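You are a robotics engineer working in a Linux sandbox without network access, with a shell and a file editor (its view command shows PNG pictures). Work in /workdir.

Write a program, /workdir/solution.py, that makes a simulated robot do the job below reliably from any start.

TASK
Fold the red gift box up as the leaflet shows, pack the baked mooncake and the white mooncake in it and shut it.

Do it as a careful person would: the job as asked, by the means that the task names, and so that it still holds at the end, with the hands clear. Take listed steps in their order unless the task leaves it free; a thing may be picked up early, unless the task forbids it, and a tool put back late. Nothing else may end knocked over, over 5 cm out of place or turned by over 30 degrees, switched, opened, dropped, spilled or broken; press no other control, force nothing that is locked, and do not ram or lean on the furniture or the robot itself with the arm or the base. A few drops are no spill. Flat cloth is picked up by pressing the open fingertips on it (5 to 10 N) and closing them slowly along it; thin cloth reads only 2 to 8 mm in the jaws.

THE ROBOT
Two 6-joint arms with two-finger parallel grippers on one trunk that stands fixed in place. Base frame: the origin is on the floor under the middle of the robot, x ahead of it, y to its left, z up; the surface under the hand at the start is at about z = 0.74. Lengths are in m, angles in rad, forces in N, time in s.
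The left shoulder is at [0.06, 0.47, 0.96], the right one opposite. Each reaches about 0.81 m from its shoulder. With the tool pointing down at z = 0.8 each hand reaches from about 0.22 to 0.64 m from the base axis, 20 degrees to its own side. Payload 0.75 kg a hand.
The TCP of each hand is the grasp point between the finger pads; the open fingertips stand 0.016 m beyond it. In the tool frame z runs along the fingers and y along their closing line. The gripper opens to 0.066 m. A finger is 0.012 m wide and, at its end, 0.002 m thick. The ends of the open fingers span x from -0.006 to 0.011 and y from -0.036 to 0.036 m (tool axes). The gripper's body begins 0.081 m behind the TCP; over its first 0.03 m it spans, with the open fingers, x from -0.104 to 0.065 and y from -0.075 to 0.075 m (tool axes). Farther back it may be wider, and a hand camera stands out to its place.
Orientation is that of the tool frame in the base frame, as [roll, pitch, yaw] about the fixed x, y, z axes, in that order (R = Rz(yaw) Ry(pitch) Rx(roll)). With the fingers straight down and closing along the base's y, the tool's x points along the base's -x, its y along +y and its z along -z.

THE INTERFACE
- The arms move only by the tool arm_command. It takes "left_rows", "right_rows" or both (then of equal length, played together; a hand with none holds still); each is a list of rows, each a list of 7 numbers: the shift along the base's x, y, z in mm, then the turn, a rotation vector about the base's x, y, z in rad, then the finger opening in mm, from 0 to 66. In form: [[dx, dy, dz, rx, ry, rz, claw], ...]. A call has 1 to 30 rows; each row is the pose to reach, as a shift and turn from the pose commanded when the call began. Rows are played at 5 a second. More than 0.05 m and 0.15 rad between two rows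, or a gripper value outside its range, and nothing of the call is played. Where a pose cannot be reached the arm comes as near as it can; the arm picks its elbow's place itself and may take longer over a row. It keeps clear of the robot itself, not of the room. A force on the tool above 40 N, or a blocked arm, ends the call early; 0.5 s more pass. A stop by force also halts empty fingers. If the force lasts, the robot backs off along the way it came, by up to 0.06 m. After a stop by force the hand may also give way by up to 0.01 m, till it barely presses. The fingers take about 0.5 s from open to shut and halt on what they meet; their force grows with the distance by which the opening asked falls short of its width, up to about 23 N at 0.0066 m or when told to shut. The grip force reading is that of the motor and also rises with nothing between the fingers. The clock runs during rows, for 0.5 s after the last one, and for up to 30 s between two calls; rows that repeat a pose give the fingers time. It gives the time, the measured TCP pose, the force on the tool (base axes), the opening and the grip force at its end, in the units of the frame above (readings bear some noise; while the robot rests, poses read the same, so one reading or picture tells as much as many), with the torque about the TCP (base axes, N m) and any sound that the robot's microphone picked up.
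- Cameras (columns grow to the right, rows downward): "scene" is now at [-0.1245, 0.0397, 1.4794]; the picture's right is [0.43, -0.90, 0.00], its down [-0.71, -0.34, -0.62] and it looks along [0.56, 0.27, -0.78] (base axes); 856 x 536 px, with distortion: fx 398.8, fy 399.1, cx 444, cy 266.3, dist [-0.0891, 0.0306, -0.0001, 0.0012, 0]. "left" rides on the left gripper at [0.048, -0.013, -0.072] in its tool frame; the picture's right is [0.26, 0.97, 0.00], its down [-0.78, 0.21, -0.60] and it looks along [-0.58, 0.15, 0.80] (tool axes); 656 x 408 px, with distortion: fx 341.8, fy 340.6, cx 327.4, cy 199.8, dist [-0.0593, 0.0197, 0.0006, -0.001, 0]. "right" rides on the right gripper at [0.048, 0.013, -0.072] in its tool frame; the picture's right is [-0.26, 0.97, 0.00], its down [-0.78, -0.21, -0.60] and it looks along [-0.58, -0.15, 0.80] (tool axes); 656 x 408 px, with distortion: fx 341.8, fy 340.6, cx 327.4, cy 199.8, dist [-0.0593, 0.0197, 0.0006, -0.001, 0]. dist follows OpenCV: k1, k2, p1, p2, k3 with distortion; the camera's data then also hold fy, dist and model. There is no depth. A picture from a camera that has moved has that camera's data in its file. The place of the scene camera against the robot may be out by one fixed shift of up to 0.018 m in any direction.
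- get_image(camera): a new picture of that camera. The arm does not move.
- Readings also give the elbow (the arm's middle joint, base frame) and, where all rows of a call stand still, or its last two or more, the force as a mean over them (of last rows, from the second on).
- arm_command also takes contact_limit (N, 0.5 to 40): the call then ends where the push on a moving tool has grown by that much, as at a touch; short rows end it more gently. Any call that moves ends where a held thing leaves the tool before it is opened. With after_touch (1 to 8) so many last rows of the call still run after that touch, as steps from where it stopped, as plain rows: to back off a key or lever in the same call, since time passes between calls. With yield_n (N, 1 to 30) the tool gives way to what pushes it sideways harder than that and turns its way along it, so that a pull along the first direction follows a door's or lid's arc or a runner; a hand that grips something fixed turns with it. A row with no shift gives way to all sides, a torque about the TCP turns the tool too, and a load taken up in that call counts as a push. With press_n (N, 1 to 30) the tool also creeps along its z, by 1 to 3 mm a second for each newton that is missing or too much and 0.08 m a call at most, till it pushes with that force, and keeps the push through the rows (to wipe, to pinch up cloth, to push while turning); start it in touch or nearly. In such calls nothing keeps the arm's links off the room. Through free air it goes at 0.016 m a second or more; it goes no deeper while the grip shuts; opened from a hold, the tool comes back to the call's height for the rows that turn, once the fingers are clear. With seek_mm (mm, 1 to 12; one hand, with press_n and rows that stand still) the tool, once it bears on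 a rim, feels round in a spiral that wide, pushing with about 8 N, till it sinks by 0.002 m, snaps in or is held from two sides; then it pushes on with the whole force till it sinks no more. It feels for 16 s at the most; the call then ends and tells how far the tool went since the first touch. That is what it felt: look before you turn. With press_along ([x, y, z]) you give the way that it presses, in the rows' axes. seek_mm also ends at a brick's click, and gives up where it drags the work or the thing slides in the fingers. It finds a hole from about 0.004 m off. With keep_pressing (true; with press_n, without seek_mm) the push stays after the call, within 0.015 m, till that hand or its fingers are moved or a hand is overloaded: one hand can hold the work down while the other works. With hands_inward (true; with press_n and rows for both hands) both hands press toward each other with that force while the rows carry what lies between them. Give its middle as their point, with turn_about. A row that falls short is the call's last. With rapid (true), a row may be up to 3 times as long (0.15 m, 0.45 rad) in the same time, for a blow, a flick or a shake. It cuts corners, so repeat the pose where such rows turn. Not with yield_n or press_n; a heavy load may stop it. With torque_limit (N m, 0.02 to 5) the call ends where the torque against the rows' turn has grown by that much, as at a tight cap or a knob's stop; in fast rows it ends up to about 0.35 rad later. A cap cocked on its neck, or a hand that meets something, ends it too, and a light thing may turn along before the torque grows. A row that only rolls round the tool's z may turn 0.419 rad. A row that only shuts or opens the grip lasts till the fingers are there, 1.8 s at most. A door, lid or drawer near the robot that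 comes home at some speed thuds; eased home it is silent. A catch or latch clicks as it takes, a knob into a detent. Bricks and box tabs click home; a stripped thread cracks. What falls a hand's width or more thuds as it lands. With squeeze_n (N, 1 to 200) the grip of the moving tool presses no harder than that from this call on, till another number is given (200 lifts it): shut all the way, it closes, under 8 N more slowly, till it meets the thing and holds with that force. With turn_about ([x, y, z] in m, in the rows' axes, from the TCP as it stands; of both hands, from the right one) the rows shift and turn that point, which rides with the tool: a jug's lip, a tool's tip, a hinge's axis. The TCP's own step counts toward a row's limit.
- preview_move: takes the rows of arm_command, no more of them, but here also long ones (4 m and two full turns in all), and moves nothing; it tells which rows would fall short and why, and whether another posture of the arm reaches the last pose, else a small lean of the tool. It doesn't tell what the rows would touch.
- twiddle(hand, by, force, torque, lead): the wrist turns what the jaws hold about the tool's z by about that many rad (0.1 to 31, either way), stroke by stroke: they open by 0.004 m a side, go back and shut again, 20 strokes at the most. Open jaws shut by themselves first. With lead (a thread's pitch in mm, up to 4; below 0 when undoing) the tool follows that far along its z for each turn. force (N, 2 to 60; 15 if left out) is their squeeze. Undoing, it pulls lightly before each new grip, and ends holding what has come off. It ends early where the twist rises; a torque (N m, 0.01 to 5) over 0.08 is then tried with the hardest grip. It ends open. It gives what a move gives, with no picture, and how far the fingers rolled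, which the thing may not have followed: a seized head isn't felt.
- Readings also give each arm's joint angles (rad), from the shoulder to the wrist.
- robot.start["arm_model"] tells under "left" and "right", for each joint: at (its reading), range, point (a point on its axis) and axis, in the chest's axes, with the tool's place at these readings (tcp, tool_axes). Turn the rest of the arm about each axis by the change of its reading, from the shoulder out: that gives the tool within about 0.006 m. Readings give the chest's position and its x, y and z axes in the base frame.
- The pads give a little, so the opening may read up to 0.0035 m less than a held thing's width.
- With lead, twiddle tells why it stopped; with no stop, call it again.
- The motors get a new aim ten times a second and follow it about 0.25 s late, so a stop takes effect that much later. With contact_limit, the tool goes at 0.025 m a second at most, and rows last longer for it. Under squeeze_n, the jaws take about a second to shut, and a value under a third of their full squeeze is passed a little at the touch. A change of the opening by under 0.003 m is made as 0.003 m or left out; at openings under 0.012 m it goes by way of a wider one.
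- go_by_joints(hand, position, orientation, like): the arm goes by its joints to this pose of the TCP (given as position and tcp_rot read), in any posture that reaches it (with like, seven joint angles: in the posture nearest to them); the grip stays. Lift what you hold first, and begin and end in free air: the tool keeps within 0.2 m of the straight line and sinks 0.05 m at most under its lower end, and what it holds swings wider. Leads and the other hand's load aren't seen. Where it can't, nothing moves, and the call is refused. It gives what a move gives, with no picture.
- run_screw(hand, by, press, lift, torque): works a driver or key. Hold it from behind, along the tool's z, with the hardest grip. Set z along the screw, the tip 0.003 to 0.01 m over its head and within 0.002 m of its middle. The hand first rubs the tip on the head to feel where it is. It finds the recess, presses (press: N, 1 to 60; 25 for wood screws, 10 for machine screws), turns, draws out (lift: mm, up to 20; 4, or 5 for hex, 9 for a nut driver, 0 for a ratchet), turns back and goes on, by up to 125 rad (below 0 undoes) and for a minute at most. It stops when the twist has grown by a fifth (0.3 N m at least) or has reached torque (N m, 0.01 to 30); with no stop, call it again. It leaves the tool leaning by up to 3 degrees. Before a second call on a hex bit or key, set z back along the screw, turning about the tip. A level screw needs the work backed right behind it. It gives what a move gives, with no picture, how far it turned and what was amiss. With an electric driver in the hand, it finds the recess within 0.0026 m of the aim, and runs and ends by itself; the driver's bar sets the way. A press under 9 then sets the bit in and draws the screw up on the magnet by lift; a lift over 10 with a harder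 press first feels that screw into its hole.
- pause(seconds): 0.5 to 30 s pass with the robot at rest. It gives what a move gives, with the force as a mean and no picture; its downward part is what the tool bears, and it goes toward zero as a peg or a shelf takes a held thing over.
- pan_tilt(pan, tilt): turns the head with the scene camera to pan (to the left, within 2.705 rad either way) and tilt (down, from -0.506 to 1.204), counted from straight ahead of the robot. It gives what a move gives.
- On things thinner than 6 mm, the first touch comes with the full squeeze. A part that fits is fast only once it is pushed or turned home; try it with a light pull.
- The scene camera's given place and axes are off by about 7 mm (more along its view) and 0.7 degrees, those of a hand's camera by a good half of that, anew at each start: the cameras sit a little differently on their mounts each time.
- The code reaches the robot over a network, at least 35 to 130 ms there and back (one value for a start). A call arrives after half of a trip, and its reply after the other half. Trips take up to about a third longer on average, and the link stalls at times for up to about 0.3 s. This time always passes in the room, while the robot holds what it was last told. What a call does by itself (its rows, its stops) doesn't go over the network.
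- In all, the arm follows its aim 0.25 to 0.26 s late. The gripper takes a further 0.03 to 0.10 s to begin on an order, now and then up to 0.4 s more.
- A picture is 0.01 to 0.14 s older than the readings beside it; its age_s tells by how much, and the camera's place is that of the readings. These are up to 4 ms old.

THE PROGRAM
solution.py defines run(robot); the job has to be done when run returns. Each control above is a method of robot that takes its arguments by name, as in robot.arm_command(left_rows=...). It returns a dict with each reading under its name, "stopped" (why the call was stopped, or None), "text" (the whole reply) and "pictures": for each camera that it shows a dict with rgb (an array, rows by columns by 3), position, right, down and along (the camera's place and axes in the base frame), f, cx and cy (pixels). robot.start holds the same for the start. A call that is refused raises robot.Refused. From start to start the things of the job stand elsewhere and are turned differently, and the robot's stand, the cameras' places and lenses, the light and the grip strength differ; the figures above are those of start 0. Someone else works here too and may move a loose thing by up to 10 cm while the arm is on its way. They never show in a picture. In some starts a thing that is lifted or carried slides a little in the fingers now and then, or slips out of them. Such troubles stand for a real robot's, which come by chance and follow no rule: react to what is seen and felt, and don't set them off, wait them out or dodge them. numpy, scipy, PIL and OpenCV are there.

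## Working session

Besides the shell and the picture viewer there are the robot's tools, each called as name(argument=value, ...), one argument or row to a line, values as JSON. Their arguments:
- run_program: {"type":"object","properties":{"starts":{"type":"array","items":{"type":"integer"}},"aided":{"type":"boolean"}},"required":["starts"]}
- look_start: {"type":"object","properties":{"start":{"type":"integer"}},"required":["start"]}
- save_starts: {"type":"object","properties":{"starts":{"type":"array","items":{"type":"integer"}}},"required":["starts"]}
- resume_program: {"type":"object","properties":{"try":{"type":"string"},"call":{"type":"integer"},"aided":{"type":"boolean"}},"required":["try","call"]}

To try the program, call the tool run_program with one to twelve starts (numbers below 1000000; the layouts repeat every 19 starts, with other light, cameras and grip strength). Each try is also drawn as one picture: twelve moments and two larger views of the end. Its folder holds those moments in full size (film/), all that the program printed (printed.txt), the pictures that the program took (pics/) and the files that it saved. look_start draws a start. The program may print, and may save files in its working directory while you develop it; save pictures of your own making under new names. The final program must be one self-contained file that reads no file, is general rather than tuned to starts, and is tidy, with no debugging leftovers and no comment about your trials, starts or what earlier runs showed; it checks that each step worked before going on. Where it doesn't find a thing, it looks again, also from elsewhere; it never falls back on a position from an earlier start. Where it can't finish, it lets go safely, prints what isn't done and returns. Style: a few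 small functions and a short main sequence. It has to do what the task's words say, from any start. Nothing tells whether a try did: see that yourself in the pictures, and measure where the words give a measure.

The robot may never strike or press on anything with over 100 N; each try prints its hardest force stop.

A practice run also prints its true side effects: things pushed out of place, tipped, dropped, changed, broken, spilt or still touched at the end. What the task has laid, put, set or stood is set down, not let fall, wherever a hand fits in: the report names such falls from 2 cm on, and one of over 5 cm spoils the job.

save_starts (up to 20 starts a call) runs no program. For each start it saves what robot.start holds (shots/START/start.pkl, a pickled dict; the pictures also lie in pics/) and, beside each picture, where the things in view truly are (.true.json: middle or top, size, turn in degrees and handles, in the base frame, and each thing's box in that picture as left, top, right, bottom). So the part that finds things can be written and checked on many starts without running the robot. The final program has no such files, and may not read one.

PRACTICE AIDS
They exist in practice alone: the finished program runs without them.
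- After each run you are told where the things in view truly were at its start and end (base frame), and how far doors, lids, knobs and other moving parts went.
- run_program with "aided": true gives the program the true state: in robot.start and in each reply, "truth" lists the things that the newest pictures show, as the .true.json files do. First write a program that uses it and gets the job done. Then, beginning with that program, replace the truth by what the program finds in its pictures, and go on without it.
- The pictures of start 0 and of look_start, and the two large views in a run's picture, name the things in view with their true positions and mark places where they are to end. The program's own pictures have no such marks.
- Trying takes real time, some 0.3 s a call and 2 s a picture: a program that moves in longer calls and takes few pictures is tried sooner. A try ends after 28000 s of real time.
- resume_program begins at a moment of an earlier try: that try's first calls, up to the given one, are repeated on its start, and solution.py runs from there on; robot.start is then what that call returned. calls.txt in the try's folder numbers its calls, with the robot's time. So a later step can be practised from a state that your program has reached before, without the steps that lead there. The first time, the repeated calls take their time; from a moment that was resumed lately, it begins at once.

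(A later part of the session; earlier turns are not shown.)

```bash
cd /workdir; cat dev/cakes.py dev/main.py dev/dbg.py dev/show.py
```

```text
# ---------------------------------------------------------------- the cakes
GRIP_HEIGHT, ASIDE_Y = 17, -180            # where the fingertips take a cake; where cakes wait, out of the way


def grip(centre, heading, tilt):
    R = rot(rot(Z, heading) @ X, tilt) @ lean(0, 0, heading)
    return frame(R, centre + Z * GRIP_HEIGHT - R @ TIP)


def look_at_cake(world, arm, name, T, around):
    """From above this gripping pose: where the cake stands."""
    world.travel(arm, raised(T, 65) @ frame(p=22 * X), 66)
    view = arm.view()
    DEBUGPIC(view)  #D
    cake = search_cake(view, name == 'baked', around, 110)
    print('   cake',name,around,'seen',cake,'true',CAKE_TRUTH(arm.reply,name))  #D
    if cake is None:
        raise Trouble(f'the {name} cake is not where it should be')
    return cake


def carry_cake(world, name, goals, hows, spare, room):
    """Take a cake with a light grip and set it down at one of these places, opening by so much; gives where it stands."""
    if name not in world.cakes:
        raise Trouble(f'cannot find the {name} cake')
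    for _ in range(4):
        cake = world.cakes.pop(name)
        obstacles, world.cakes[name] = world.obstacles(spare), cake
        moves = [Move(arm, [(grip(cake, *how), 66), (raised(grip(goal, *how), 2), room - 1)], abs(how[1]) / 100 + penalty,
                      how=how, goal=goal) for arm, (goal, penalty), how in product(world.arms, goals, hows)]
        move = best(world, moves, obstacles, f'carry the {name} cake')
        arm = move.arm
        NOTE('cake', move)  #D
        world.park(world.other(arm))
        world.cakes[name] = look_at_cake(world, arm, name, move.path[0][0], cake)
        if np.linalg.norm(world.cakes[name] - cake) < 12:
            break
    start, end = grip(world.cakes[name], *move.how), grip(move.goal, *move.how)
    way = np.linspace(cake, move.goal, 30)[:, None, :2] - world.obstacles()[:, :2]
    near = (np.linalg.norm(way, axis=2).min(0) < 50) & (np.linalg.norm(way[0], axis=1) > CAKE_RADIUS + 13)
    height = min(world.obstacles()[near, 2].max(initial=TABLE) - TABLE, 55) + 12
    arm.go(raised(start, 22), pace=15)
    arm.settle()
    arm.go(start, pace=8)
    arm.follow([(start, 0)], 40, squeeze_n=4)
    arm.follow([(start, 0)] * 5, 40)
    print('   grip %.1f'%arm.opening,arm.reply[arm.side+'_gripper_force'],'height',height)  #D
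    if not 45 < arm.opening < 58:
        raise Trouble(f'the {name} cake is not in the fingers')
    arm.laden = True
    del world.cakes[name]
    DEBUGPIC(arm.view())  #D
    arm.go(raised(start, height), pace=12)
    arm.go(raised(end, height + TABLE - move.goal[2]), pace=15)
    arm.go(raised(end, 9), pace=12)
    arm.settle()
    DEBUGPIC(arm.view())  #D
    print('   grip %.1f'%arm.opening,arm.reply[arm.side+'_gripper_force'],'true',CAKE_TRUTH(arm.reply,name))  #D
    arm.go(end, pace=4)
    arm.laden = False
    arm.follow([(end, room)] * 4, 40, squeeze_n=200)
    arm.rise(65)
    return look_at_cake(world, arm, name, end, move.goal)


def clear_table(world):
    """Stand the cakes aside, so that the blank can be moved about; a far one is handed on from arm to arm."""
    hows = list(product(range(0, 360, 20), (0, 15, -15, 30, -30)))
    for name in sorted(set(CAKES) - set(world.packed), key=lambda name: world.cakes.get(name, Y)[1]) * 2:
        if world.cakes.get(name, Y)[1] > ASIDE_Y + 15:
            taken = np.vstack([apply(world.box(), world.card()[1])] + [cake + CAKE for n, cake in world.cakes.items() if n != name])
            goals = [np.array([world.edge + x, y, TABLE]) for y in (ASIDE_Y, -20) for x in range(55, 246, 38)]
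            goals = [(goal, abs(goal[0] - 390) / 800 + (goal[1] > ASIDE_Y)) for goal in goals
                     if np.linalg.norm((taken - goal)[:, :2], axis=1).min() > 62]
            world.cakes[name] = carry_cake(world, name, goals, hows, (), 62)


def pack_cake(world, name):
    slide(world, LID_Y)
    world.inspect(world.right)
    sides = [-np.sign(cake[0]) for cake in world.packed.values()] or (1, -1)
    hows = list(product(np.degrees(world.place[2]) + np.array([40, -40, 140, -140]), (0, 8, -8)))
    cake = carry_cake(world, name, [(apply(world.box(), (31 * s, 1.7, CARD)), 0) for s in sides], hows,
                      set(PANELS) - set(family(['lid'])), 59)
    x, y, _ = inside = apply(inv(world.box()), cake)
    if abs(abs(x) - 35) > 15 or abs(y) > 20:
        world.cakes[name] = cake
        raise Trouble(f'the {name} cake is not in its place')
    world.packed[name] = inside


# ---------------------------------------------------------------- the job
def get_bearings(world):
    """Find the box and the cakes, learn the arms' errors from the blank, and find the table's edge."""
    world.survey()
    rough = world.box()[:3, 3]
    world.calibrate(world.left)
    shift = world.box()[:3, 3] - rough
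    if np.linalg.norm(shift) < 45:
        world.scene_shift += shift
        world.cakes = {name: cake + shift for name, cake in world.cakes.items()}
    world.calibrate(world.right)
    for x in (280, 320, 245):
        world.travel(world.right, frame(lean(0, 0, 180), (x, -200, 940)), 66)
        view = world.right.view()
        DEBUGPIC(view)  #D
        if edge := table_front(view):
            world.edge = edge
            return
    raise Trouble("cannot make out the table's edge")


def lay_out(world):
    clear_table(world)
    slide(world, TWO_HANDS_Y)
    for arm in world.arms[::-1]:
        world.calibrate(arm)


def let_go(world):
    """Take both hands off whatever they touch, and up."""
    for arm in world.arms:
        arm.halted()
        arm.laden, arm.gap = False, arm.opening
        with suppress(Trouble, world.robot.Refused):
            arm.go(gap=min(arm.opening + 8, 66) if arm.opening > 1.5 else 0, squeeze_n=200)
        with suppress(Trouble, world.robot.Refused):
            arm.go(raised(arm.aim, max(TABLE + 170 - arm.aim[2, 3], 0)), pace=12)


def recover(world):
    """After a mishap: find everything anew, and measure the hinges that may have moved."""
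    for arm in world.arms:
        arm.anchor(arm.aim)
    world.survey()
    arm = min(world.arms, key=lambda arm: apart(frame(p=SHOULDER[arm.side]), world.box())[0])
    world.inspect(arm, 'bottom')
    clear_table(world)


def attempt(world, step, *names):
    for tries_left in (3, 2, 1, 0):
        try:
            if tries_left < 3 and step is not get_bearings:
                recover(world)
            return step(world, *names)
        except (Trouble, world.robot.Refused) as trouble:
            print('TROUBLE',step.__name__,names,trouble,'|',tstr(world.left.reply))  #D
            let_go(world)
            if not tries_left:
                raise Trouble(trouble)


STEPS = [(get_bearings,), (lay_out,), (lift_edge, 'top'), (crease, 'side+'), (crease, 'side-'),
         (fold_ear, 'fear+'), (fold_ear, 'bear+'), (fold_ear, 'fear-'), (fold_ear, 'bear-'), (crease, 'front'), (lock_front,),
         (lift_edge, 'wing+'), (lift_edge, 'wing-'), (lift_edge, 'flap'), (crease, 'wing+'), (crease, 'wing-'), (crease, 'flap'),
         (raise_back,), (pack_cake, 'baked'), (pack_cake, 'white'), (shut_lid,)]


def run(robot):
    world = World(robot)
    world, first = BEGIN(world)  #D
    for arm in world.arms:
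        if not first:  #D
         arm.anchor(REST[arm.side])
    for i, (step, *names) in enumerate(STEPS):
        if i < first: continue  #D
        if not MARK(world, i): break  #D
        try:
            attempt(world, step, *names)
        except Trouble as trouble:
            print(f'Not done ({trouble}):', ', '.join(' '.join([step.__name__, *names]) for step, *names in STEPS[i:]))
            return
    for arm in world.arms:
        world.park(arm)
import pickle,time
np.set_printoptions(precision=1,suppress=True,linewidth=200)
NAMES={'front wall':'front','wall top':'top','inner wall':'inner','back wall':'back','lid':'lid','lid flap':'flap'}
for a_,b_ in (('right','+'),('left','-')):
    NAMES.update({a_+' side':'side'+b_,a_+' front ear':'fear'+b_,a_+' back ear':'bear'+b_,a_+' lid wing':'wing'+b_})
def truth(o):
    t={x['name'].replace('red gift box','').strip():x for x in o.get('truth') or []}
    return {NAMES[k]:v['now'] for k,v in t.items() if 'now' in v and k in NAMES}, t.get('')
def astr(a): return ' '.join(f'{k}={v:.0f}' for k,v in sorted(a.items()) if abs(v)>1.5 and not (a.get('top',0)>80 and a.get('inner',0)>88 and k[:3] in ('fro','top','inn','sid','fea','bea') and abs(v-90)<6))
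def tstr(o):
    a,b=truth(o)
    return astr(a)+(f" box {np.array(b['centre'])*1000} {b['yaw']:.0f} t{b['tilt']}" if b else '')
NPIC=[0]
def DEBUG(w,arm,view,box,fit,spread=None,unsure=()):
    NPIC[0]+=1
    pickle.dump((view.picture,box,spread,dict(w.angles),dict(w.doubt),unsure,truth(arm.reply)[0]),open(f'look{NPIC[0]:03d}.pkl','wb'))
    if fit is None: print('look',NPIC[0],'none mis %.2f'%w.misfit); return
    if fit.share<0.75 or w.misfit>0.04: print('look',NPIC[0],arm.side[0],'n',fit.count,'share %.2f mis %.2f'%(fit.share,w.misfit),'step',fit.step[:3],np.degrees(fit.step[3:]),astr(fit.angles))
    cv2.imwrite(f'look{NPIC[0]:03d}.jpg',draw(view,fit.box,fit.angles,fit.info,1,str(NPIC[0]))[...,::-1])
def tip(side,gap): return np.array([3.7,side*gap/2,16.3])
def rep(w,arm,tag='',s=1):
    B=inv(w.box()); T=B@arm.pose(); A=B@arm.aim
    print(tag,arm.side[0],'tip',apply(T,tip(s,arm.opening)),'err',T[:3,3]-A[:3,3],'gap %.0f'%arm.opening,'F',np.array(arm.reply[arm.side+'_wrist_force']),'|',tstr(arm.reply))
def save(w,name='w.pkl'):
    pickle.dump(({k:v for k,v in w.__dict__.items() if k not in('robot','left','right','place','arms','lens')},[{k:v for k,v in a.__dict__.items() if k not in('robot','reply','error','lens')} for a in (w.left,w.right)]),open(name,'wb'))
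def load(robot,path):
    w=World(robot); d,arms=pickle.load(open(path,'rb')); d.pop('spare',0); w.state[:]=d.pop('state'); w.__dict__.update(d)
    for a,d in zip((w.left,w.right),arms): a.__dict__.update(d)
    return w
def start_from_truth(robot):
    w=World(robot); b=truth(robot.start)[1]
    w.place[:]=b['centre'][0]*1000,b['centre'][1]*1000,np.radians(b['yaw']); w.loosen(3,1)
    return w
def NOTE(what,*moves):
    t='  plan '+what
    for m in moves:
        R=m.path[0][0][:3,:3]
        t+=' | %s cost %.2f tilt %.0f az %.0f cam %.0f'%(m.arm.side[0],m.cost,np.degrees(np.arccos(-R[2,2])),np.degrees(np.arctan2(-R[1,2],-R[0,2])),np.degrees(np.arctan2(R[1,0],R[0,0])))
    print(t)
EDGES=[230,320,185,250,305,185,250,300,290,250,265,245,285,300,270,300,305,255,295]
def SOUND(arm):
    t=[l for l in arm.reply['text'].split('\n') if any(k in l.lower() for k in ('sound','click','heard','microphone'))]
    if t: print('SOUND',t,[k for k in arm.reply if 'sound' in k or 'hear' in k])
    return t
def DEBUGPIC(view):
    NPIC[0]+=1
    pickle.dump((view.picture,view.pose),open(f'pic{NPIC[0]:03d}.pkl','wb'))
def fine(o,names=('front','top','inner','fear+','fear-','side+','side-')):
    a=truth(o)[0]; s=' '.join(f'{k}={a[k]:.1f}' for k in names if k in a)
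    if all(k in a for k in ('front','top','inner')): s+=' tab %s'%apply(fold(a)['inner'],(45,-161.8,CARD/2))[1:].round(2).tolist()
    return s
def CAKE_TRUTH(o,name):
    return next((np.array(x['centre'])*1000 for x in o.get('truth') or [] if x['name']==name+' mooncake'),None)
FIRST,LAST,STATE=0,99,None
def BEGIN(w):
    return (load(w.robot,STATE),FIRST) if STATE else (w,0)
def MARK(w,i):
    save(w,f'w{i}.pkl'); t=w.robot.pause(seconds=0.5+i/100)['time_s']
    print('==',i,STEPS[i][0].__name__,*STEPS[i][1:],'t=%.0f'%t,'cpu %.0f'%time.process_time(),'wall %.0f'%(time.time()-T0))
    return i<=LAST
T0=time.time()
def draw(view, box, angles, info=None, zoom=1.5, text=''):
    im=(255*(np.clip(view.rgb,0,255)/255)**0.7).astype(np.uint8)
    im=cv2.resize(im,None,fx=zoom,fy=zoom,interpolation=cv2.INTER_CUBIC)
    if info is not None:
        for p,r,f in zip(info['pixels'],info['res'],info['found']):
            cv2.circle(im,tuple(np.int32(((p+0.5)*zoom-0.5)*16)),20,(0,255,0) if f and abs(r)<1.2 else (255,255,0) if f else (0,0,255),-1,cv2.LINE_AA,4)
    elif box is not None:
        for p in box_edges(view,box,angles)[2]: cv2.circle(im,tuple(np.int32(((p+0.5)*zoom-0.5)*16)),20,(0,255,255),-1,cv2.LINE_AA,4)
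    cv2.putText(im,text,(5,18),0,0.55,(0,255,255),2)
    return im
def sheet(ims,cols,path='/tmp/a.png'):
    h=max(i.shape[0] for i in ims); w=max(i.shape[1] for i in ims)
    ims=[np.pad(i,((0,h-i.shape[0]),(0,w-i.shape[1]),(0,0))) for i in ims]
    while len(ims)%cols: ims.append(ims[0]*0)
    cv2.imwrite(path,np.vstack([np.hstack(ims[i:i+cols]) for i in range(0,len(ims),cols)])[...,::-1])
```

```bash
cd /workdir; sed -n 298,386p dev/steps.py
```

```text
    rep(world,arm,'     0',move.how[1])  #D
    for g in ((3,7,12,20),(29,38)):
        arm.follow([(at(angle, -1), 42, press) for angle in g], 8)
        rep(world,arm,'     %d'%g[-1],move.how[1])  #D
    print('   prise',name,'%.1f %.1f'%(g0,arm.opening),tstr(arm.reply))  #D
    arm.follow([(at(38, 6), 66, press / 6), (at(38, 6), 66), (raised(at(34, 6), 10),), (raised(at(20, 6), 45),)], 15)
    world.expect(name, 14, 5)
    world.loosen(6, 2)
    world.inspect(arm, name)
    print('   prised',astr(world.angles),'|',tstr(arm.reply))  #D


def sweep(world, name, length, alongs, spots, y, end):
    """Push a lifted flap over to this angle, hold it there a while and let it come back; the other hand holds the box."""
    move, holder = station(world, y, lambda: pair(world, sweeps(world, name, length, alongs, end), family([name]),
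                                                  holds(world, spots), 'fold the ' + name))
    arm, out, rest = move.arm, world.hinge(name)[:3, 0], 0.58 * end
    world.park(arm)
    hold(world, holder, 18)
    world.travel(arm, frame(p=15 * out + 45 * Z) @ move.path[0][0], 66)
    world.check(arm)
    print('   before',astr(world.angles),'|',tstr(arm.reply))  #D
    path = arc(world.hinge(name), length, move.how, slope(world, name, length), end)
    arm.follow([(frame(p=12 * out + 20 * Z) @ path[0][0], 66), (frame(p=5 * out + 3 * Z) @ path[0][0],)], 20)
    arm.settle()
    arm.follow(path, 6, squeeze_n=200)
    rep(world, arm, ' end', move.how[1])  #D
    arm.insist(world.hinge(name)[:3, :3] @ rot(-Y, end) @ Z, np.interp(end, (90, 150), (6, 30)))
    rep(world, arm, ' end', move.how[1]); print(arm.push)  #D
    world.robot.pause(seconds=3)
    back = arc(world.hinge(name), length, move.how, rest - 8, end)[::-1]
    arm.follow([(frame(p=out * 12 * i / len(back)) @ T, gap) for i, (T, gap, _) in enumerate(back)], 15)
    arm.rise(50, 66)
    holder.arm.rise(40)
    ears = family([name])[1:] * name.startswith('side')
    for ear in ears:
        world.expect(ear, -30, 8)
    world.expect(name, rest, 8)
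    world.loosen(2, 1)
    world.inspect(arm, name, *ears)
    print(name,'seen',astr(world.angles),'|',tstr(arm.reply))  #D


def lift_edge(world, name):
    length, alongs = FLAPS[name.strip('+-')][:2]
    for _ in range(5):
        if np.radians(slope(world, name, length)) * length > 5:
            return
        prise(world, name, length, alongs[:3])
    raise Trouble(f'the edge of the {name} does not lift')


def crease(world, name):
    """Bend a flap so far over that it stays up."""
    length, alongs, spots, y, end, enough = FLAPS[name.strip('+-')]
    for _ in range(4):
        if world.angles[name] > enough:
            return
        lift_edge(world, 'top' if name == 'front' and world.angles[name] < 4 else name)
        sweep(world, name, length, alongs, [(-x if '-' in name else x, y) for x, y in spots], y, end)
    if world.angles[name] < enough - 6:
        raise Trouble(f'the {name} does not stay up')


def straddle(hinge, axis, finger, angle, inside, clear):
    """The pose and opening with one finger behind an ear at this angle and the other inside or outside its side."""
    axis, turn, up = hinge[:3, :3].T @ axis, rot(-Y, angle), np.sign(hinge[2, 1]) * Y
    faces = [(turn @ X * (40 if inside else 36), -turn @ Z, 0, finger),
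             (-16 * X, Z, clear, -finger) if inside else (-X * np.interp(angle, (30, 100), (22, 34)), -Z, clear, -finger)]
    tips = [point + 10 * normal for point, normal, _, _ in faces]
    for _ in range(4):
        across = tips[0] - tips[1] - axis * ((tips[0] - tips[1]) @ axis)
        gap, across = min(np.linalg.norm(across), 66), unit(across) * finger
        R = np.array([np.cross(across, axis), across, axis]).T
        T = frame(R, np.mean(tips, 0) - R @ TIP)
        for tip, (point, normal, room, side) in zip(tips, faces):
            points = apply(T, (FINGER + Y * gap / 2) * (1, side, 1))
            tip += normal * (CARD / 2 + room - ((points[points @ up < 27] - point) @ normal).min())
    return hinge @ T, gap


def round_corner(world, name, how, start, end, inside):
    """The way of two fingers that turn an ear; they first tip its side out a little, and at last set it upright."""
    side, path = PANELS[name][0], []
    now = world.angles[side]
    for angle in np.linspace(start - 15, end, int((end - start) / 9) + 3):
        tipped = np.interp(angle, (start - 15, start + 10), (now, min(now, 82))) if inside else np.interp(angle, (110, end), (now, 91))
        clear = np.interp(angle, (start - 15, start + (5 if inside else 60)), (6, 0))
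        path.append(straddle(world.hinge(name, {side: tipped}), *how, angle, inside, clear))
```

```bash
cd /workdir; cat dev/vis.py dev/find.py
```

```text
# ---------------------------------------------------------------- pictures
PIVOT = np.array([0, 0, 100.0])            # near the fingertips, in a hand camera's frame


class View:
    """A picture with its camera, and maps of what is red card and what is dark robot."""

    def __init__(self, picture):
        self.pose = frame(np.array([picture[k] for k in ('right', 'down', 'along')]).T,
                          np.array(picture['position']) * 1000)
        self.picture = picture  #D
        self.focal = np.array([picture['f'], picture.get('fy', picture['f'])])
        self.middle = np.array([picture['cx'], picture['cy']])
        self.dist = np.array(picture.get('dist', np.zeros(5)))
        self.rgb = cv2.GaussianBlur(np.float32(picture['rgb']), (0, 0), 0.8)
        self.log = np.log(self.rgb + 8)
        r, g, b = self.log.transpose(2, 0, 1)
        self.red = np.clip((r - g - np.maximum(g - b, 0) - 0.28) / 0.2, 0, 1)
        light = self.rgb.max(2)
        dark = (light < 0.5 * np.percentile(light, 97)) & (self.red < 0.3)
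        self.dark = np.float32(cv2.morphologyEx(np.uint8(dark), cv2.MORPH_OPEN, np.ones((7, 7))))
        self.near_dark = cv2.dilate(self.dark, np.ones((7, 7)))

    def pixels(self, points):
        """Points in the camera's frame to pixels."""
        depth = np.maximum(points[..., 2], 5)
        x, y = np.clip(points[..., 0] / depth, -2, 2), np.clip(points[..., 1] / depth, -2, 2)
        k1, k2, p1, p2, _ = self.dist
        rr = x * x + y * y
        gain = 1 + k1 * rr + k2 * rr * rr
        return self.middle + self.focal * np.stack([x * gain + 2 * p1 * x * y + p2 * (rr + 2 * x * x),
                                                    y * gain + 2 * p2 * x * y + p1 * (rr + 2 * y * y)], -1)

    def project(self, points):
        """Points in the base frame to pixels."""
        return self.pixels(apply(inv(self.pose), points))

    def rays(self, pixels):
        K = np.array([[self.focal[0], 0, self.middle[0]], [0, self.focal[1], self.middle[1]], [0, 0, 1]])
        flat = cv2.undistortPoints(np.float64(pixels).reshape(-1, 1, 2), K, self.dist)[:, 0]
        return np.c_[flat, np.ones(len(flat))]

    def sample(self, image, pixels):
        return cv2.remap(image, np.float32(pixels), None, cv2.INTER_LINEAR, borderMode=cv2.BORDER_REPLICATE)

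    def holds(self, pixels, margin=3):
        return ((pixels > margin) & (pixels < np.array(self.red.shape[::-1]) - margin)).all(-1)

    def card_edges(self, pixels, normals, reach):
        """How strongly red card ends at each whole step along the normals, within the reach."""
        line = pixels[:, None] + np.arange(-reach - 4, reach + 5)[None, :, None] * normals[:, None]
        log, red, dark = (self.sample(image, line) for image in (self.log, self.red, self.dark))
        step = np.linalg.norm(log[:, 5:-3] - log[:, 3:-5], axis=2)
        return step * red[:, 2:-6] * (1 - np.maximum(dark[:, 8:], dark[:, 6:-2])) * self.holds(line[:, 4:-4])


def peaks(strength, floor):
    """For each row the offset of the best peak from the middle, near ones preferred, and whether there is one."""
    reach = strength.shape[1] // 2
    offsets = np.arange(-reach, reach + 1)
    a, b, c = strength[:, :-2], strength[:, 1:-1], strength[:, 2:]
    worth = np.where((b >= a) & (b > c) & (b > floor), np.minimum(b, 0.5), 0) * (1 - 0.7 * abs(offsets[1:-1]) / reach)
    rows, best = np.arange(len(b)), worth.argmax(1)
    a, b, c = a[rows, best], b[rows, best], c[rows, best]
    return offsets[best + 1] + 0.5 * (a - c) / np.minimum(a - 2 * b + c, -1e-6), worth[rows, best] > 0


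def image_edges(view, points, tangents, outward):
    """Pixels and outward image normals of edge points given in the camera's frame."""
    pixels = view.pixels(points)
    normals = (view.pixels(points + tangents) - pixels)[:, ::-1] * (1, -1)
    normals *= np.sign(((view.pixels(points + outward) - pixels) * normals).sum(1))[:, None]
    return pixels, normals / (np.linalg.norm(normals, axis=1)[:, None] + 1e-9)


def box_edges(view, box, angles, skip=(), masked=True):
    """The box's edges as they should appear; box is its frame in the camera's frame."""
    names, points, normals = visible_edges(inv(box)[:3, 3], angles)
    frames = {name: box @ T for name, T in fold(angles).items()}
    placed = carry(frames, names, points)
    pixels, across = image_edges(view, placed, carry(frames, names, points + np.cross(normals, Z)) - placed,
                                 carry(frames, names, points + normals) - placed)
    keep = view.holds(pixels) & (placed[:, 2] > 20) & ~np.isin(names, skip)
    if masked and keep.any():
        keep[keep] = view.sample(view.near_dark, pixels[keep, None])[:, 0] < 0.5
    return names[keep], points[keep], pixels[keep], across[keep]


def scan_hinge(view, box, angles, name, skip):
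    """The angle of this hinge that suits the picture best, whatever was expected."""
    def support(angle):
        _, _, pixels, normals = box_edges(view, box, {**angles, name: angle}, skip)
        strength = view.card_edges(pixels, normals, 3) * (1 - abs(np.arange(-3, 4)) / 8) if len(pixels) else np.zeros((0, 1))
        return (np.interp(strength.max(1), (0.03, 0.15), (-0.6, 0.6)).sum()) - min(abs(angle - angles[name]) / 8, 4)

    return max(np.arange(-56., 150, 2), key=support)


def fit_box(view, box, spread, angles, free, reaches, x, skip=()):
    """Move the box (a frame in the camera's frame) and its free hinges onto the picture's edges.

    spread is the covariance of its shift and turn about the fingertips, free the uncertainty of each
    free hinge. Gives that shift and turn, their covariance, the angles, and the share of edges found."""
    scale = scipy.linalg.block_diag(np.linalg.cholesky(spread), np.diag(list(free.values())))

    def state(x):
        x = scale @ x
        return nudge(PIVOT, x[:6]) @ box, {**angles, **{n: angles.get(n, 0) + d for n, d in zip(free, x[6:])}}

    def project(x):
        T, bends = state(x)
        return view.pixels(apply(T, carry(fold(bends), names, points)))

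    for reach in reaches:
        names, points, pixels, normals = box_edges(view, *state(x), skip)
        if len(names) < 10:
            return None
        offset, found = peaks(view.card_edges(pixels, normals, reach), 0.08)
        J = np.stack([((project(x + 0.01 * e) - pixels) * normals).sum(1) / 0.01 for e in np.eye(len(x))], 1)
        step, H = robust_step(J, offset, found, x, max(reach / 6, 0.6), 0.15)
        x += step
    good = found & (abs(offset - J @ step) < 1.5)
    spread = scale @ inv(H) @ scale.T
    return SimpleNamespace(step=(scale @ x)[:6], spread=spread[:6, :6], angles=state(x)[1],
                           doubt=dict(zip(free, np.sqrt(np.diag(spread)[6:]))),
                           support={n: np.where(found, 1, -2)[names == n].sum() for n in PANELS},
                           info=dict(pixels=pixels, res=offset - J @ step, found=found, names=names),  #D
                           count=good.sum(), share=good.mean(), box=state(x)[0])


def find_edges(view, box, spread, angles, doubt, unsure):
    """The best fit from several starts: first without the unsure hinges, which are then sought one by one."""
    wide = np.sqrt(np.trace(spread[:3, :3])) > 6 or any(d > 6 for n, d in doubt.items() if n not in unsure)
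    fit = None
    for seed in range(12):
        new = fit_box(view, box, spread, angles, doubt, (40, 40) * int(wide) + (24, 14, 8, 5, 3, 3),
                      np.random.default_rng(seed).normal(size=6 + len(doubt)) * (seed > 0), family(unsure))
        if new and (fit is None or new.count > fit.count):
            fit = new
        if fit and fit.share > 0.8 - 0.03 * seed:
            break
    if fit and unsure:
        angles = dict(fit.angles)
        for i, name in enumerate(unsure):
            angles[name] = scan_hinge(view, fit.box, angles, name, family(unsure[i + 1:]))
        start = np.r_[np.linalg.solve(np.linalg.cholesky(spread), fit.step), np.zeros(len(doubt))]
        fit = fit_box(view, box, spread, angles, {**doubt, **dict.fromkeys(unsure, 6)}, (8, 5, 3, 3), start)
    return fit


def finger_edges(gap):
    """Points, tangents and outward directions along the outline of both fingertips (tool frame)."""
    rows = []
    for side in (1, -1):
        a, b, a_up, b_up = (np.array([[8.75, 0.4, 16.85], [-1.3, 0, 15.95], [15, 13.55, -14], [-18.5, 4.6, -34]])
                            + Y * gap / 2) * (1, side, 1)
        for start, end, outward in ((a, a_up, X), (b, b_up, -X), (a, b, Z)):
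            rows += [(point, unit(end - start), outward) for point in np.linspace(start, end, 14)[2:-2]]
    return [np.array(column) for column in zip(*rows)]


def fit_fingers(view, tool, gap):
    """The tool's frame in the camera's frame, from the outline of the fingertips; None if they don't show."""
    points, tangents, outward = finger_edges(gap)
    sigma, x = np.array([4, 4, 5, 0.004, 0.004, 0.004]), np.zeros(6)

    def state(x):
        return nudge(np.zeros(3), x * sigma) @ tool

    for reach in (45, 45, 30, 15, 8, 4, 3):
        T = state(x)
        pixels, normals = image_edges(view, apply(T, points), tangents @ T[:3, :3].T, outward @ T[:3, :3].T)
        line = pixels[:, None] + np.arange(-reach - 4, reach + 5)[None, :, None] * normals[:, None]
        light, dark = view.sample(view.rgb.max(2), line), view.sample(view.dark, line)
        offset, found = peaks((light[:, 5:-3] - light[:, 3:-5]) / 200 * dark[:, :-8] * (1 - dark[:, 8:]), 0.08)
        J = np.stack([((view.pixels(apply(state(x + 0.01 * e), points)) - pixels) * normals).sum(1) / 0.01
                      for e in np.eye(6)], 1)
        step = robust_step(J, offset, found, x, max(reach / 5, 0.5))[0]
        x += step
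    return state(x) if (found & (abs(offset - J @ step) < 1)).mean() > 0.85 else None


def robust_step(J, offset, found, x, scale, worth=1.0):
    """A least-squares step that shrugs off false matches; x is in units of its own uncertainty."""
    step = np.zeros(len(x))
    for _ in range(8):
        weight = worth * found / (scale ** 2 + (offset - J @ step) ** 2)
        H = J.T @ (J * weight[:, None]) + np.eye(len(x))
        step = np.linalg.solve(H, J.T @ (weight * offset) - x)
    return step, H


def on_table(xs, ys):
    return np.stack(np.meshgrid(xs, ys, [TABLE], indexing='ij'), -1)[:, :, 0]


def redness(view, points):
    """For points in the base frame: 1 where red card shows, -1 where it does not, 0 where nothing can be told."""
    pixels = view.project(points)
    return (2 * view.sample(view.red, pixels) - 1) * (1 - view.sample(view.near_dark, pixels)) * view.holds(pixels)


def search_box(view, angles):
    """The place (x, y, yaw) at which the box, folded like this, best covers what is red; None if it fits nowhere."""
    ground, patch = on_table(np.arange(-100, 1000, 5), np.arange(-600, 850, 5)), on_table(*[np.arange(-280, 281, 5)] * 2)
    red, frames, found = np.float32(redness(view, ground)), fold(angles), []
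    for yaw in np.radians(np.arange(-180, 180, 4)):
        box = frame(spin(Z, yaw), Z * TABLE)
        eye = view.pose[:3, 3] - (420, 150, 0)
        shape = np.float32(hidden(apply(inv(box), patch.reshape(-1, 3)), apply(inv(box), eye), frames).reshape(patch.shape[:2]))
        match = cv2.matchTemplate(red, 2 * shape - cv2.dilate(shape, np.ones((7, 7))), cv2.TM_CCORR) / shape.sum()
        _, score, _, (column, row) = cv2.minMaxLoc(match)
        found.append((score, *ground[row + 56, column + 56, :2], yaw))
    print('search',['%.2f %d %d %.0f'%(a,b,c,np.degrees(d)) for a,b,c,d in (max(found),max(f for f in found if abs(wrapped(f[3]-max(found)[3]))>0.7))])  #D
    return max(found)[1:] if max(found)[0] > 0.7 else None


def misfit(view, box, angles):
    """The share of the picture that is red where this box (in the camera's frame) is not, or the other way round."""
    rows, columns = np.mgrid[6:view.red.shape[0]:8, 6:view.red.shape[1]:8].reshape(2, -1)
    rays, eye = view.rays(np.c_[columns, rows]) @ box[:3, :3], inv(box)[:3, 3]
    points = eye + rays * (eye[2] / np.maximum(-rays[:, 2:], 0.1))
    red, near = view.red[rows, columns], np.linalg.norm(points, axis=1) < 260
    return np.mean(np.where(hidden(points, eye, fold(angles)), red < 0.05, near & (red > 0.95)) & (view.near_dark[rows, columns] == 0))


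def roundness(view, centres):
    """How well the picture shows the outline of a cake that stands at each of these places, from -1 to 1."""
    out = np.array([rot(Z, angle) @ X for angle in range(0, 360, 12)])
    eye = view.pose[:3, 3]
    foot, top = (eye + (centres[:, None] + radius * out + height * Z - eye)
                 * ((eye[2] - TABLE) / (eye[2] - centres[:, 2] - height))[:, None, None] for radius, height in ((27.5, 1.5), (25.5, 28)))
    rim = np.where(((foot - top) * out).sum(2, keepdims=True) > 0, foot, top)
    across, along = (np.linalg.norm(view.sample(view.log, view.project(rim + step)) - view.sample(view.log, view.project(rim - step)), axis=2)
                     for step in (2 * out, 2 * np.cross(out, Z)))
    return ((across ** 2 - along ** 2) / (across ** 2 + along ** 2 + 0.04 ** 2) * view.holds(view.project(rim))).mean(1)


def search_cake(view, baked, around, reach):
    """Where the baked or the white cake stands, within this reach of a place; None if it does not show."""
    span = np.arange(-reach, reach + 1, 2.5)
    centres = around + on_table(span, span) - Z * TABLE
    likely = (centres[..., 0] > PLATFORM[0]) & (centres[..., 0] < 660)
    for spot in product((-11, 11), (-11, 11), (CAKE_HEIGHT,)):
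        pixels = view.project(centres + spot)
        r, _, b = np.moveaxis(view.sample(view.log, pixels), 2, 0)
        likely &= (view.sample(view.red, pixels) < 0.5) & (r - b > 0.5 if baked else (r - b < 0.4) & (view.sample(view.dark, pixels) < 0.5))
    centres = centres[likely]
    if not len(centres):
        return None
    scores = np.concatenate([roundness(view, centres[i:i + 9000]) for i in range(0, len(centres), 9000)])
    other=scores[np.linalg.norm(centres-centres[scores.argmax()],axis=1)>35]  #D
    span = np.arange(-4, 4.1, 0.5)
    centres = centres[scores.argmax()] + on_table(span, span).reshape(-1, 3) - Z * TABLE
    scores = roundness(view, centres)
    print('cake',baked,'%.2f %.2f'%(scores.max(),other.max(initial=0)))  #D
    return np.average(centres, 0, np.exp(scores * 15)) if scores.max() > 0.68 else None


def table_front(view):
    """How far ahead the table begins; None if its edge does not show."""
    ground = on_table(np.arange(140, 400, 2), np.arange(-200, 60, 4))
    pixels = view.project(ground)
    blue, seen = view.sample(view.log[..., 2], pixels), view.holds(pixels)
    rise = np.clip(blue[4:] - blue[:-4], -0.4, 0.4) * seen[4:] * seen[:-4]
    print('front',ground[rise.mean(1).argmax() + 2, 0, 0],'%.2f'%rise.mean(1).max(),'%.2f'%rise.mean(1)[abs(np.arange(len(rise))-rise.mean(1).argmax())>8].max())  #D
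    return ground[rise.mean(1).argmax() + 2, 0, 0] if rise.mean(1).max() > 0.12 else None
```

```bash
cd /workdir; ls runs | tail -8; cut -c1-260 runs/084_start7/printed.txt | head -60; ls runs/084_start7 runs/084_start7/film | head -60
```

```text
083_start13
083_start5
084_start0
084_start1
084_start17
084_start5
084_start7
084_start9
== 0 get_bearings t=4 cpu 1 wall 3
search ['1.08 480 360 -104', '0.98 550 340 76']
cake True 0.98 0.52
cake False 0.91 0.39
survey (np.float64(480.0), np.float64(360.0), np.float64(-1.8151424220741028)) {'baked': array([489.8,  30.1, 740. ]), 'white': array([379.1, -21.4, 740. ])}
mount left [-0.6  2.8 -4.3]
calib left [True, True, True, True, True] [ 0.7  0.6 -0.1  3.7  1.   0.9] [ 2.  -1.3  1.1] [466.7 368.4] -103.5  box [469. 355. 741.] -105 t0
mount right [ 0.6  2.2 -0. ]
calib right [True] [-0.1 -0.  -0.2  1.5  1.3 -4.8] [5.4 3.  2.2] [460.8 360.3] -104.5  box [469. 355. 741.] -105 t0
front 296.0 0.40 0.08
== 1 lay_out t=52 cpu 7 wall 51
  plan cake | r cost 0.32 tilt 15 az -90 cam 90
cake False 0.77 0.27
   cake white [365.7 -13.1 740. ] seen [378.4 -17.6 740. ] true [378. -22. 755.]
  plan cake | r cost 0.34 tilt 15 az -90 cam 90
cake False 0.84 0.28
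   cake white [378.4 -17.6 740. ] seen [376.5 -17.2 740. ] true [378. -22. 755.]
   grip 52.0 2.4 height 12.0
   grip 52.2 2.2 true [ 386. -184.  765.]
cake False 0.88 0.28
   cake white [ 389. -180.  740.] seen [ 389.5 -179.3  740. ] true [ 387. -184.  755.]
  plan cake | r cost 0.68 tilt 30 az -110 cam 70
cake True 0.88 0.00
   cake baked [476.5  38.4 740. ] seen [485.9  38.3 740. ] true [485.  30. 755.]
   grip 50.6 4.5 height 12.0
   grip 50.6 4.4 true [ 497. -189.  759.]
cake True 0.89 0.39
   cake baked [ 503. -180.  740.] seen [ 503.9 -181.7  740. ] true [ 499. -189.  755.]
  turn plan 167 [  7.2 -72.3] [array([ -77., -138.,    0.]), 121, np.float64(35.0)]
look 20 l n 20 share 0.12 mis 0.05 step [-0.9  9.5 -0.5] [ 0.8 -0.2 -4.5] 
   surprise [-13.3  -1.2  -1.6]
   drag [  7.2 -72.3] [468. 288.] -104.5 -> [467.8 292.4] -88.6  box [474. 287. 741.] -90 t0
  turn plan 48 [  0.2 -18.4] [array([ -77., -138.,    0.]), 121, np.float64(20.0)]
   drag [  0.2 -18.4] [468. 274.] -88.6 -> [469.7 277.1] -84.1  box [474. 270. 741.] -85 t0
  turn plan 14 [0. 0.] [array([ -77., -138.,    0.]), 121, np.float64(35.0)]
  plan shove | l cost 0.70 tilt 3 az 157 cam -83
TROUBLE lay_out () the left arm stopped short: stopped in row 7 (left hand): the force on the tool passed its limit at 40 N (the readings are from after the stop); the commanded pose is now the measured one |  box [474. 270. 741.] -85 t0
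search ['1.13 470 285 -84', '0.98 545 290 96']
cake True 0.97 0.54
cake False 0.93 0.43
survey (np.float64(470.0), np.float64(285.0), np.float64(-1.4660765716752369)) {'baked': array([ 487.5, -183. ,  740. ]), 'white': array([ 373.1, -176.4,  740. ])}
  turn plan 14 [0. 0.] [array([ -77., -138.,    0.]), 121, np.float64(35.0)]
  plan shove | l cost 0.72 tilt 3 az 157 cam -83
look 26 l n 41 share 0.50 mis 0.01 step [ 0.5 -1.1 -0.5] [0. 0. 0.] 
TROUBLE lay_out () the left arm stopped short: stopped in row 6 (left hand): the force on the tool passed its limit at 40 N (the readings are from after the stop); the commanded pose is now the measured one |  box [474. 270. 741.] -85 t0
search ['1.13 470 285 -84', '0.98 545 290 96']
cake True 0.97 0.54
cake False 0.93 0.49
survey (np.float64(470.0), np.float64(285.0), np.float64(-1.4660765716752369)) {'baked': array([ 487.5, -183. ,  740. ]), 'white': array([ 373.1, -176.4,  740. ])}
  turn plan 14 [0. 0.] [array([ -77., -138.,    0.]), 121, np.float64(35.0)]
  plan shove | l cost 0.72 tilt 3 az 157 cam -83
look 28 l n 60 share 0.73 mis 0.01 step [-1.7 -1.3 -0.6] [ 0. -0.  0.] 
TROUBLE lay_out () the left arm stopped short: stopped in row 7 (left hand): the force on the tool passed its limit at 40 N (the readings are from after the stop); the commanded pose is now the measured one |  box [474. 270. 741.] -85 t0
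search ['1.13 470 285 -84', '0.98 545 290 96']
cake True 0.97 0.52
cake False 0.93 0.46
survey (np.float64(470.0), np.float64(285.0), np.float64(-1.4660765716752369)) {'baked': array([ 487.5, -183. ,  740. ]), 'white': array([ 373.1, -176.4,  740. ])}
  turn plan 1 [0. 0.] [array([ -77., -138.,    0.]), 121, np.float64(35.0)]
  plan shove | l cost 0.72 tilt 3 az 157 cam -83
TROUBLE lay_out () the left arm stopped short: stopped in row 6 (left hand): the force on the tool passed its limit at 43 N (the readings are from after the stop); the commanded pose is now the measured one |  box [474. 270. 741.] -85 t0
runs/084_start7:
calls.txt
film
film.png
look001.jpg
look001.pkl
look002.jpg
look002.pkl
look003.jpg
look003.pkl
look004.jpg
look004.pkl
look005.jpg
look005.pkl
look006.jpg
look006.pkl
look007.jpg
look007.pkl
look008.jpg
look008.pkl
look019.jpg
look019.pkl
look020.jpg
look020.pkl
look021.jpg
look021.pkl
look022.jpg
look022.pkl
look023.jpg
look023.pkl
look024.jpg
look024.pkl
look025.jpg
look025.pkl
look026.jpg
look026.pkl
look027.jpg
look027.pkl
look028.jpg
look028.pkl
look029.jpg
look029.pkl
look030.jpg
look030.pkl
pic009.pkl
pic010.pkl
pic011.pkl
pic012.pkl
pic013.pkl
pic014.pkl
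pic015.pkl
pic016.pkl
pic017.pkl
pic018.pkl
pics
printed.txt
solution.py
w0.pkl
w1.pkl
```

```bash
cd /workdir; grep -n -i -B4 -A1 "passed its limit\|stopped" runs/084_start7/calls.txt | cut -c1-420 | head -30; tail -3 runs/084_start7/calls.txt | cut -c1-300; ls runs/084_start7/film; grep -h "shove" runs/08[34]_start*/printed.txt | cut -c1-200
```

```text
138 241.6 s arm_command
139 242.4 s arm_command
140 243.1 s arm_command
00_0s.png
01_20s.png
02_44s.png
03_64s.png
04_80s.png
05_98s.png
06_113s.png
07_136s.png
08_167s.png
09_188s.png
10_218s.png
11_243s.png
  plan shove | l cost 0.41 tilt 8 az 166 cam 46
   shove [  77. -138.    0.] -35 lag [ -5.4 -11.2] [376.9 205.5] 44.9 -> [359.6 209. ] 47.5  box [365. 209. 742.] 47 t0
  plan shove | l cost 0.40 tilt 13 az 157 cam 38
   shove [  77. -138.    0.] -20 lag [-2.  -5.7] [377.5 240.1] 30.1 -> [371.6 241.3] 30.4  box [377. 242. 742.] 30 t0
  plan shove | l cost 0.44 tilt 15 az 152 cam -89
   shove [  77. -138.    0.] -20 lag [-2.3 -5.9] [371.6 249.4] 12.1 -> [364.5 252.5] 12.9  box [371. 254. 742.] 13 t0
  plan shove | l cost 0.63 tilt 22 az 138 cam -104
   shove [  77. -138.    0.] -13 lag [-4.  -5.5] [368.4 155.4] 0.0 -> [364.2 156.8] 1.4  box [371. 158. 742.] 1 t0
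  plan shove | r cost 0.72 tilt 24 az -74 cam 122
   shove [-66. 215.   0.] -20 lag [-7.1  1.8] [384.7 246.8] 120.8 -> [391.7 249.6] 124.2  box [394. 248. 742.] 125 t0
  plan shove | r cost 0.76 tilt 27 az -70 cam 127
   shove [-66. 215.   0.] -20 lag [-6.3  1.6] [421.6 259.7] 103.5 -> [426.4 257.3] 106.1  box [429. 258. 742.] 107 t0
  plan shove | l cost 0.53 tilt 3 az 79 cam -116
   shove [-66. 215.   0.] -20 lag [1.9 1.1] [484.3 276.4] 85.0 -> [496.6 278.8] 86.0  box [499. 279. 742.] 86 t0
  plan shove | l cost 0.29 tilt 3 az 164 cam 44
   shove [  77. -138.    0.] -20 lag [ -6.4 -16. ] [362.  222.2] 62.0 -> [350.  216.5] 62.5  box [351. 216. 741.] 63 t0
  plan shove | l cost 0.25 tilt 4 az 160 cam 40
   shove [  77. -138.    0.] -50 lag [ 0.4 -3.2] [274.6 209. ] 15.7 -> [264.8 214.8] 18.4  box [266. 213. 742.] 19 t0
  plan shove | l cost 0.30 tilt 9 az 136 cam -104
   shove [  77. -138.    0.] -19 lag [-3.6 -3.5] [260.4 195.9] -0.0 -> [257.2 198.1] 0.4  box [261. 198. 742.] 1 t0
  plan shove | l cost 0.75 tilt 25 az 124 cam -118
   shove [  77. -138.    0.] -10 lag [-18.6 -10.9] [282.5  46.7] 0.0 -> [275.4  41.6] -1.4 7 box [279.  42. 742.] -1 t0
  plan shove | l cost 0.80 tilt 3 az 149 cam -91
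  plan shove | l cost 0.79 tilt 3 az 147 cam -93
  plan shove | l cost 0.79 tilt 3 az 148 cam -92
  plan shove | l cost 0.78 tilt 3 az 147 cam -93
  plan shove | l cost 0.86 tilt 3 az 161 cam -79
  plan shove | l cost 0.36 tilt 12 az 150 cam 31
   shove [ 66. 215.   0.] 20 lag [1.2 2.6] [299.5 252.5] -56.7 -> [299.  256.4] -57.5  box [305. 258. 741.] -57 t0
  plan shove | l cost 0.39 tilt 13 az 152 cam 32
   shove [ 66. 215.   0.] 20 lag [-0.4  2.5] [309.2 193. ] -41.7 -> [309.4 195.7] -41.8  box [316. 197. 742.] -41 t0
  plan shove | l cost 0.60 tilt 10 az 151 cam 31
   shove [ 66. 215.   0.] 44 lag [-0.2 -0.2] [273.5 131.8] 0.0 -> [264.7 115.7] -2.8  box [274. 116. 742.] -2 t0
  plan shove | l cost 0.23 tilt 3 az 155 cam 35
   shove [ 66. 215.   0.] 9 lag [-1.6 -1.4] [348.3  79.6] -0.0 -> [347.8  74.4] 0.2 =9 box [352.  75. 742.] 1 t0
  plan shove | l cost 0.70 tilt 3 az 157 cam -83
  plan shove | l cost 0.72 tilt 3 az 157 cam -83
  plan shove | l cost 0.72 tilt 3 az 157 cam -83
  plan shove | l cost 0.72 tilt 3 az 157 cam -83
  plan shove | l cost 0.38 tilt 7 az 164 cam 44
   shove [  77. -138.    0.] -20 lag [ -4.7 -12.3] [392.  203.6] 65.2 -> [381.4 196.8] 65.6  box [376. 196. 741.] 65 t0
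  plan shove | l cost 0.38 tilt 9 az 162 cam 42
   shove [  77. -138.    0.] -50 lag [ -6.9 -10.9] [330.1 188.9] 20.5 -> [314.5 193.8] 22.1  box [311. 193. 742.] 22 t0
  plan shove | l cost 0.48 tilt 17 az 139 cam -102
   shove [  77. -138.    0.] -20 lag [-6.3 -6.6] [317. 164.] 2.6 -> [312.8 167.3] 2.6  box [311. 167. 742.] 2 t0
  plan shove | l cost 0.79 tilt 3 az 148 cam -92
  plan shove | l cost 0.79 tilt 3 az 148 cam -92
  plan shove | l cost 0.79 tilt 3 az 148 cam -92
  plan shove | l cost 0.79 tilt 3 az 148 cam -92
```

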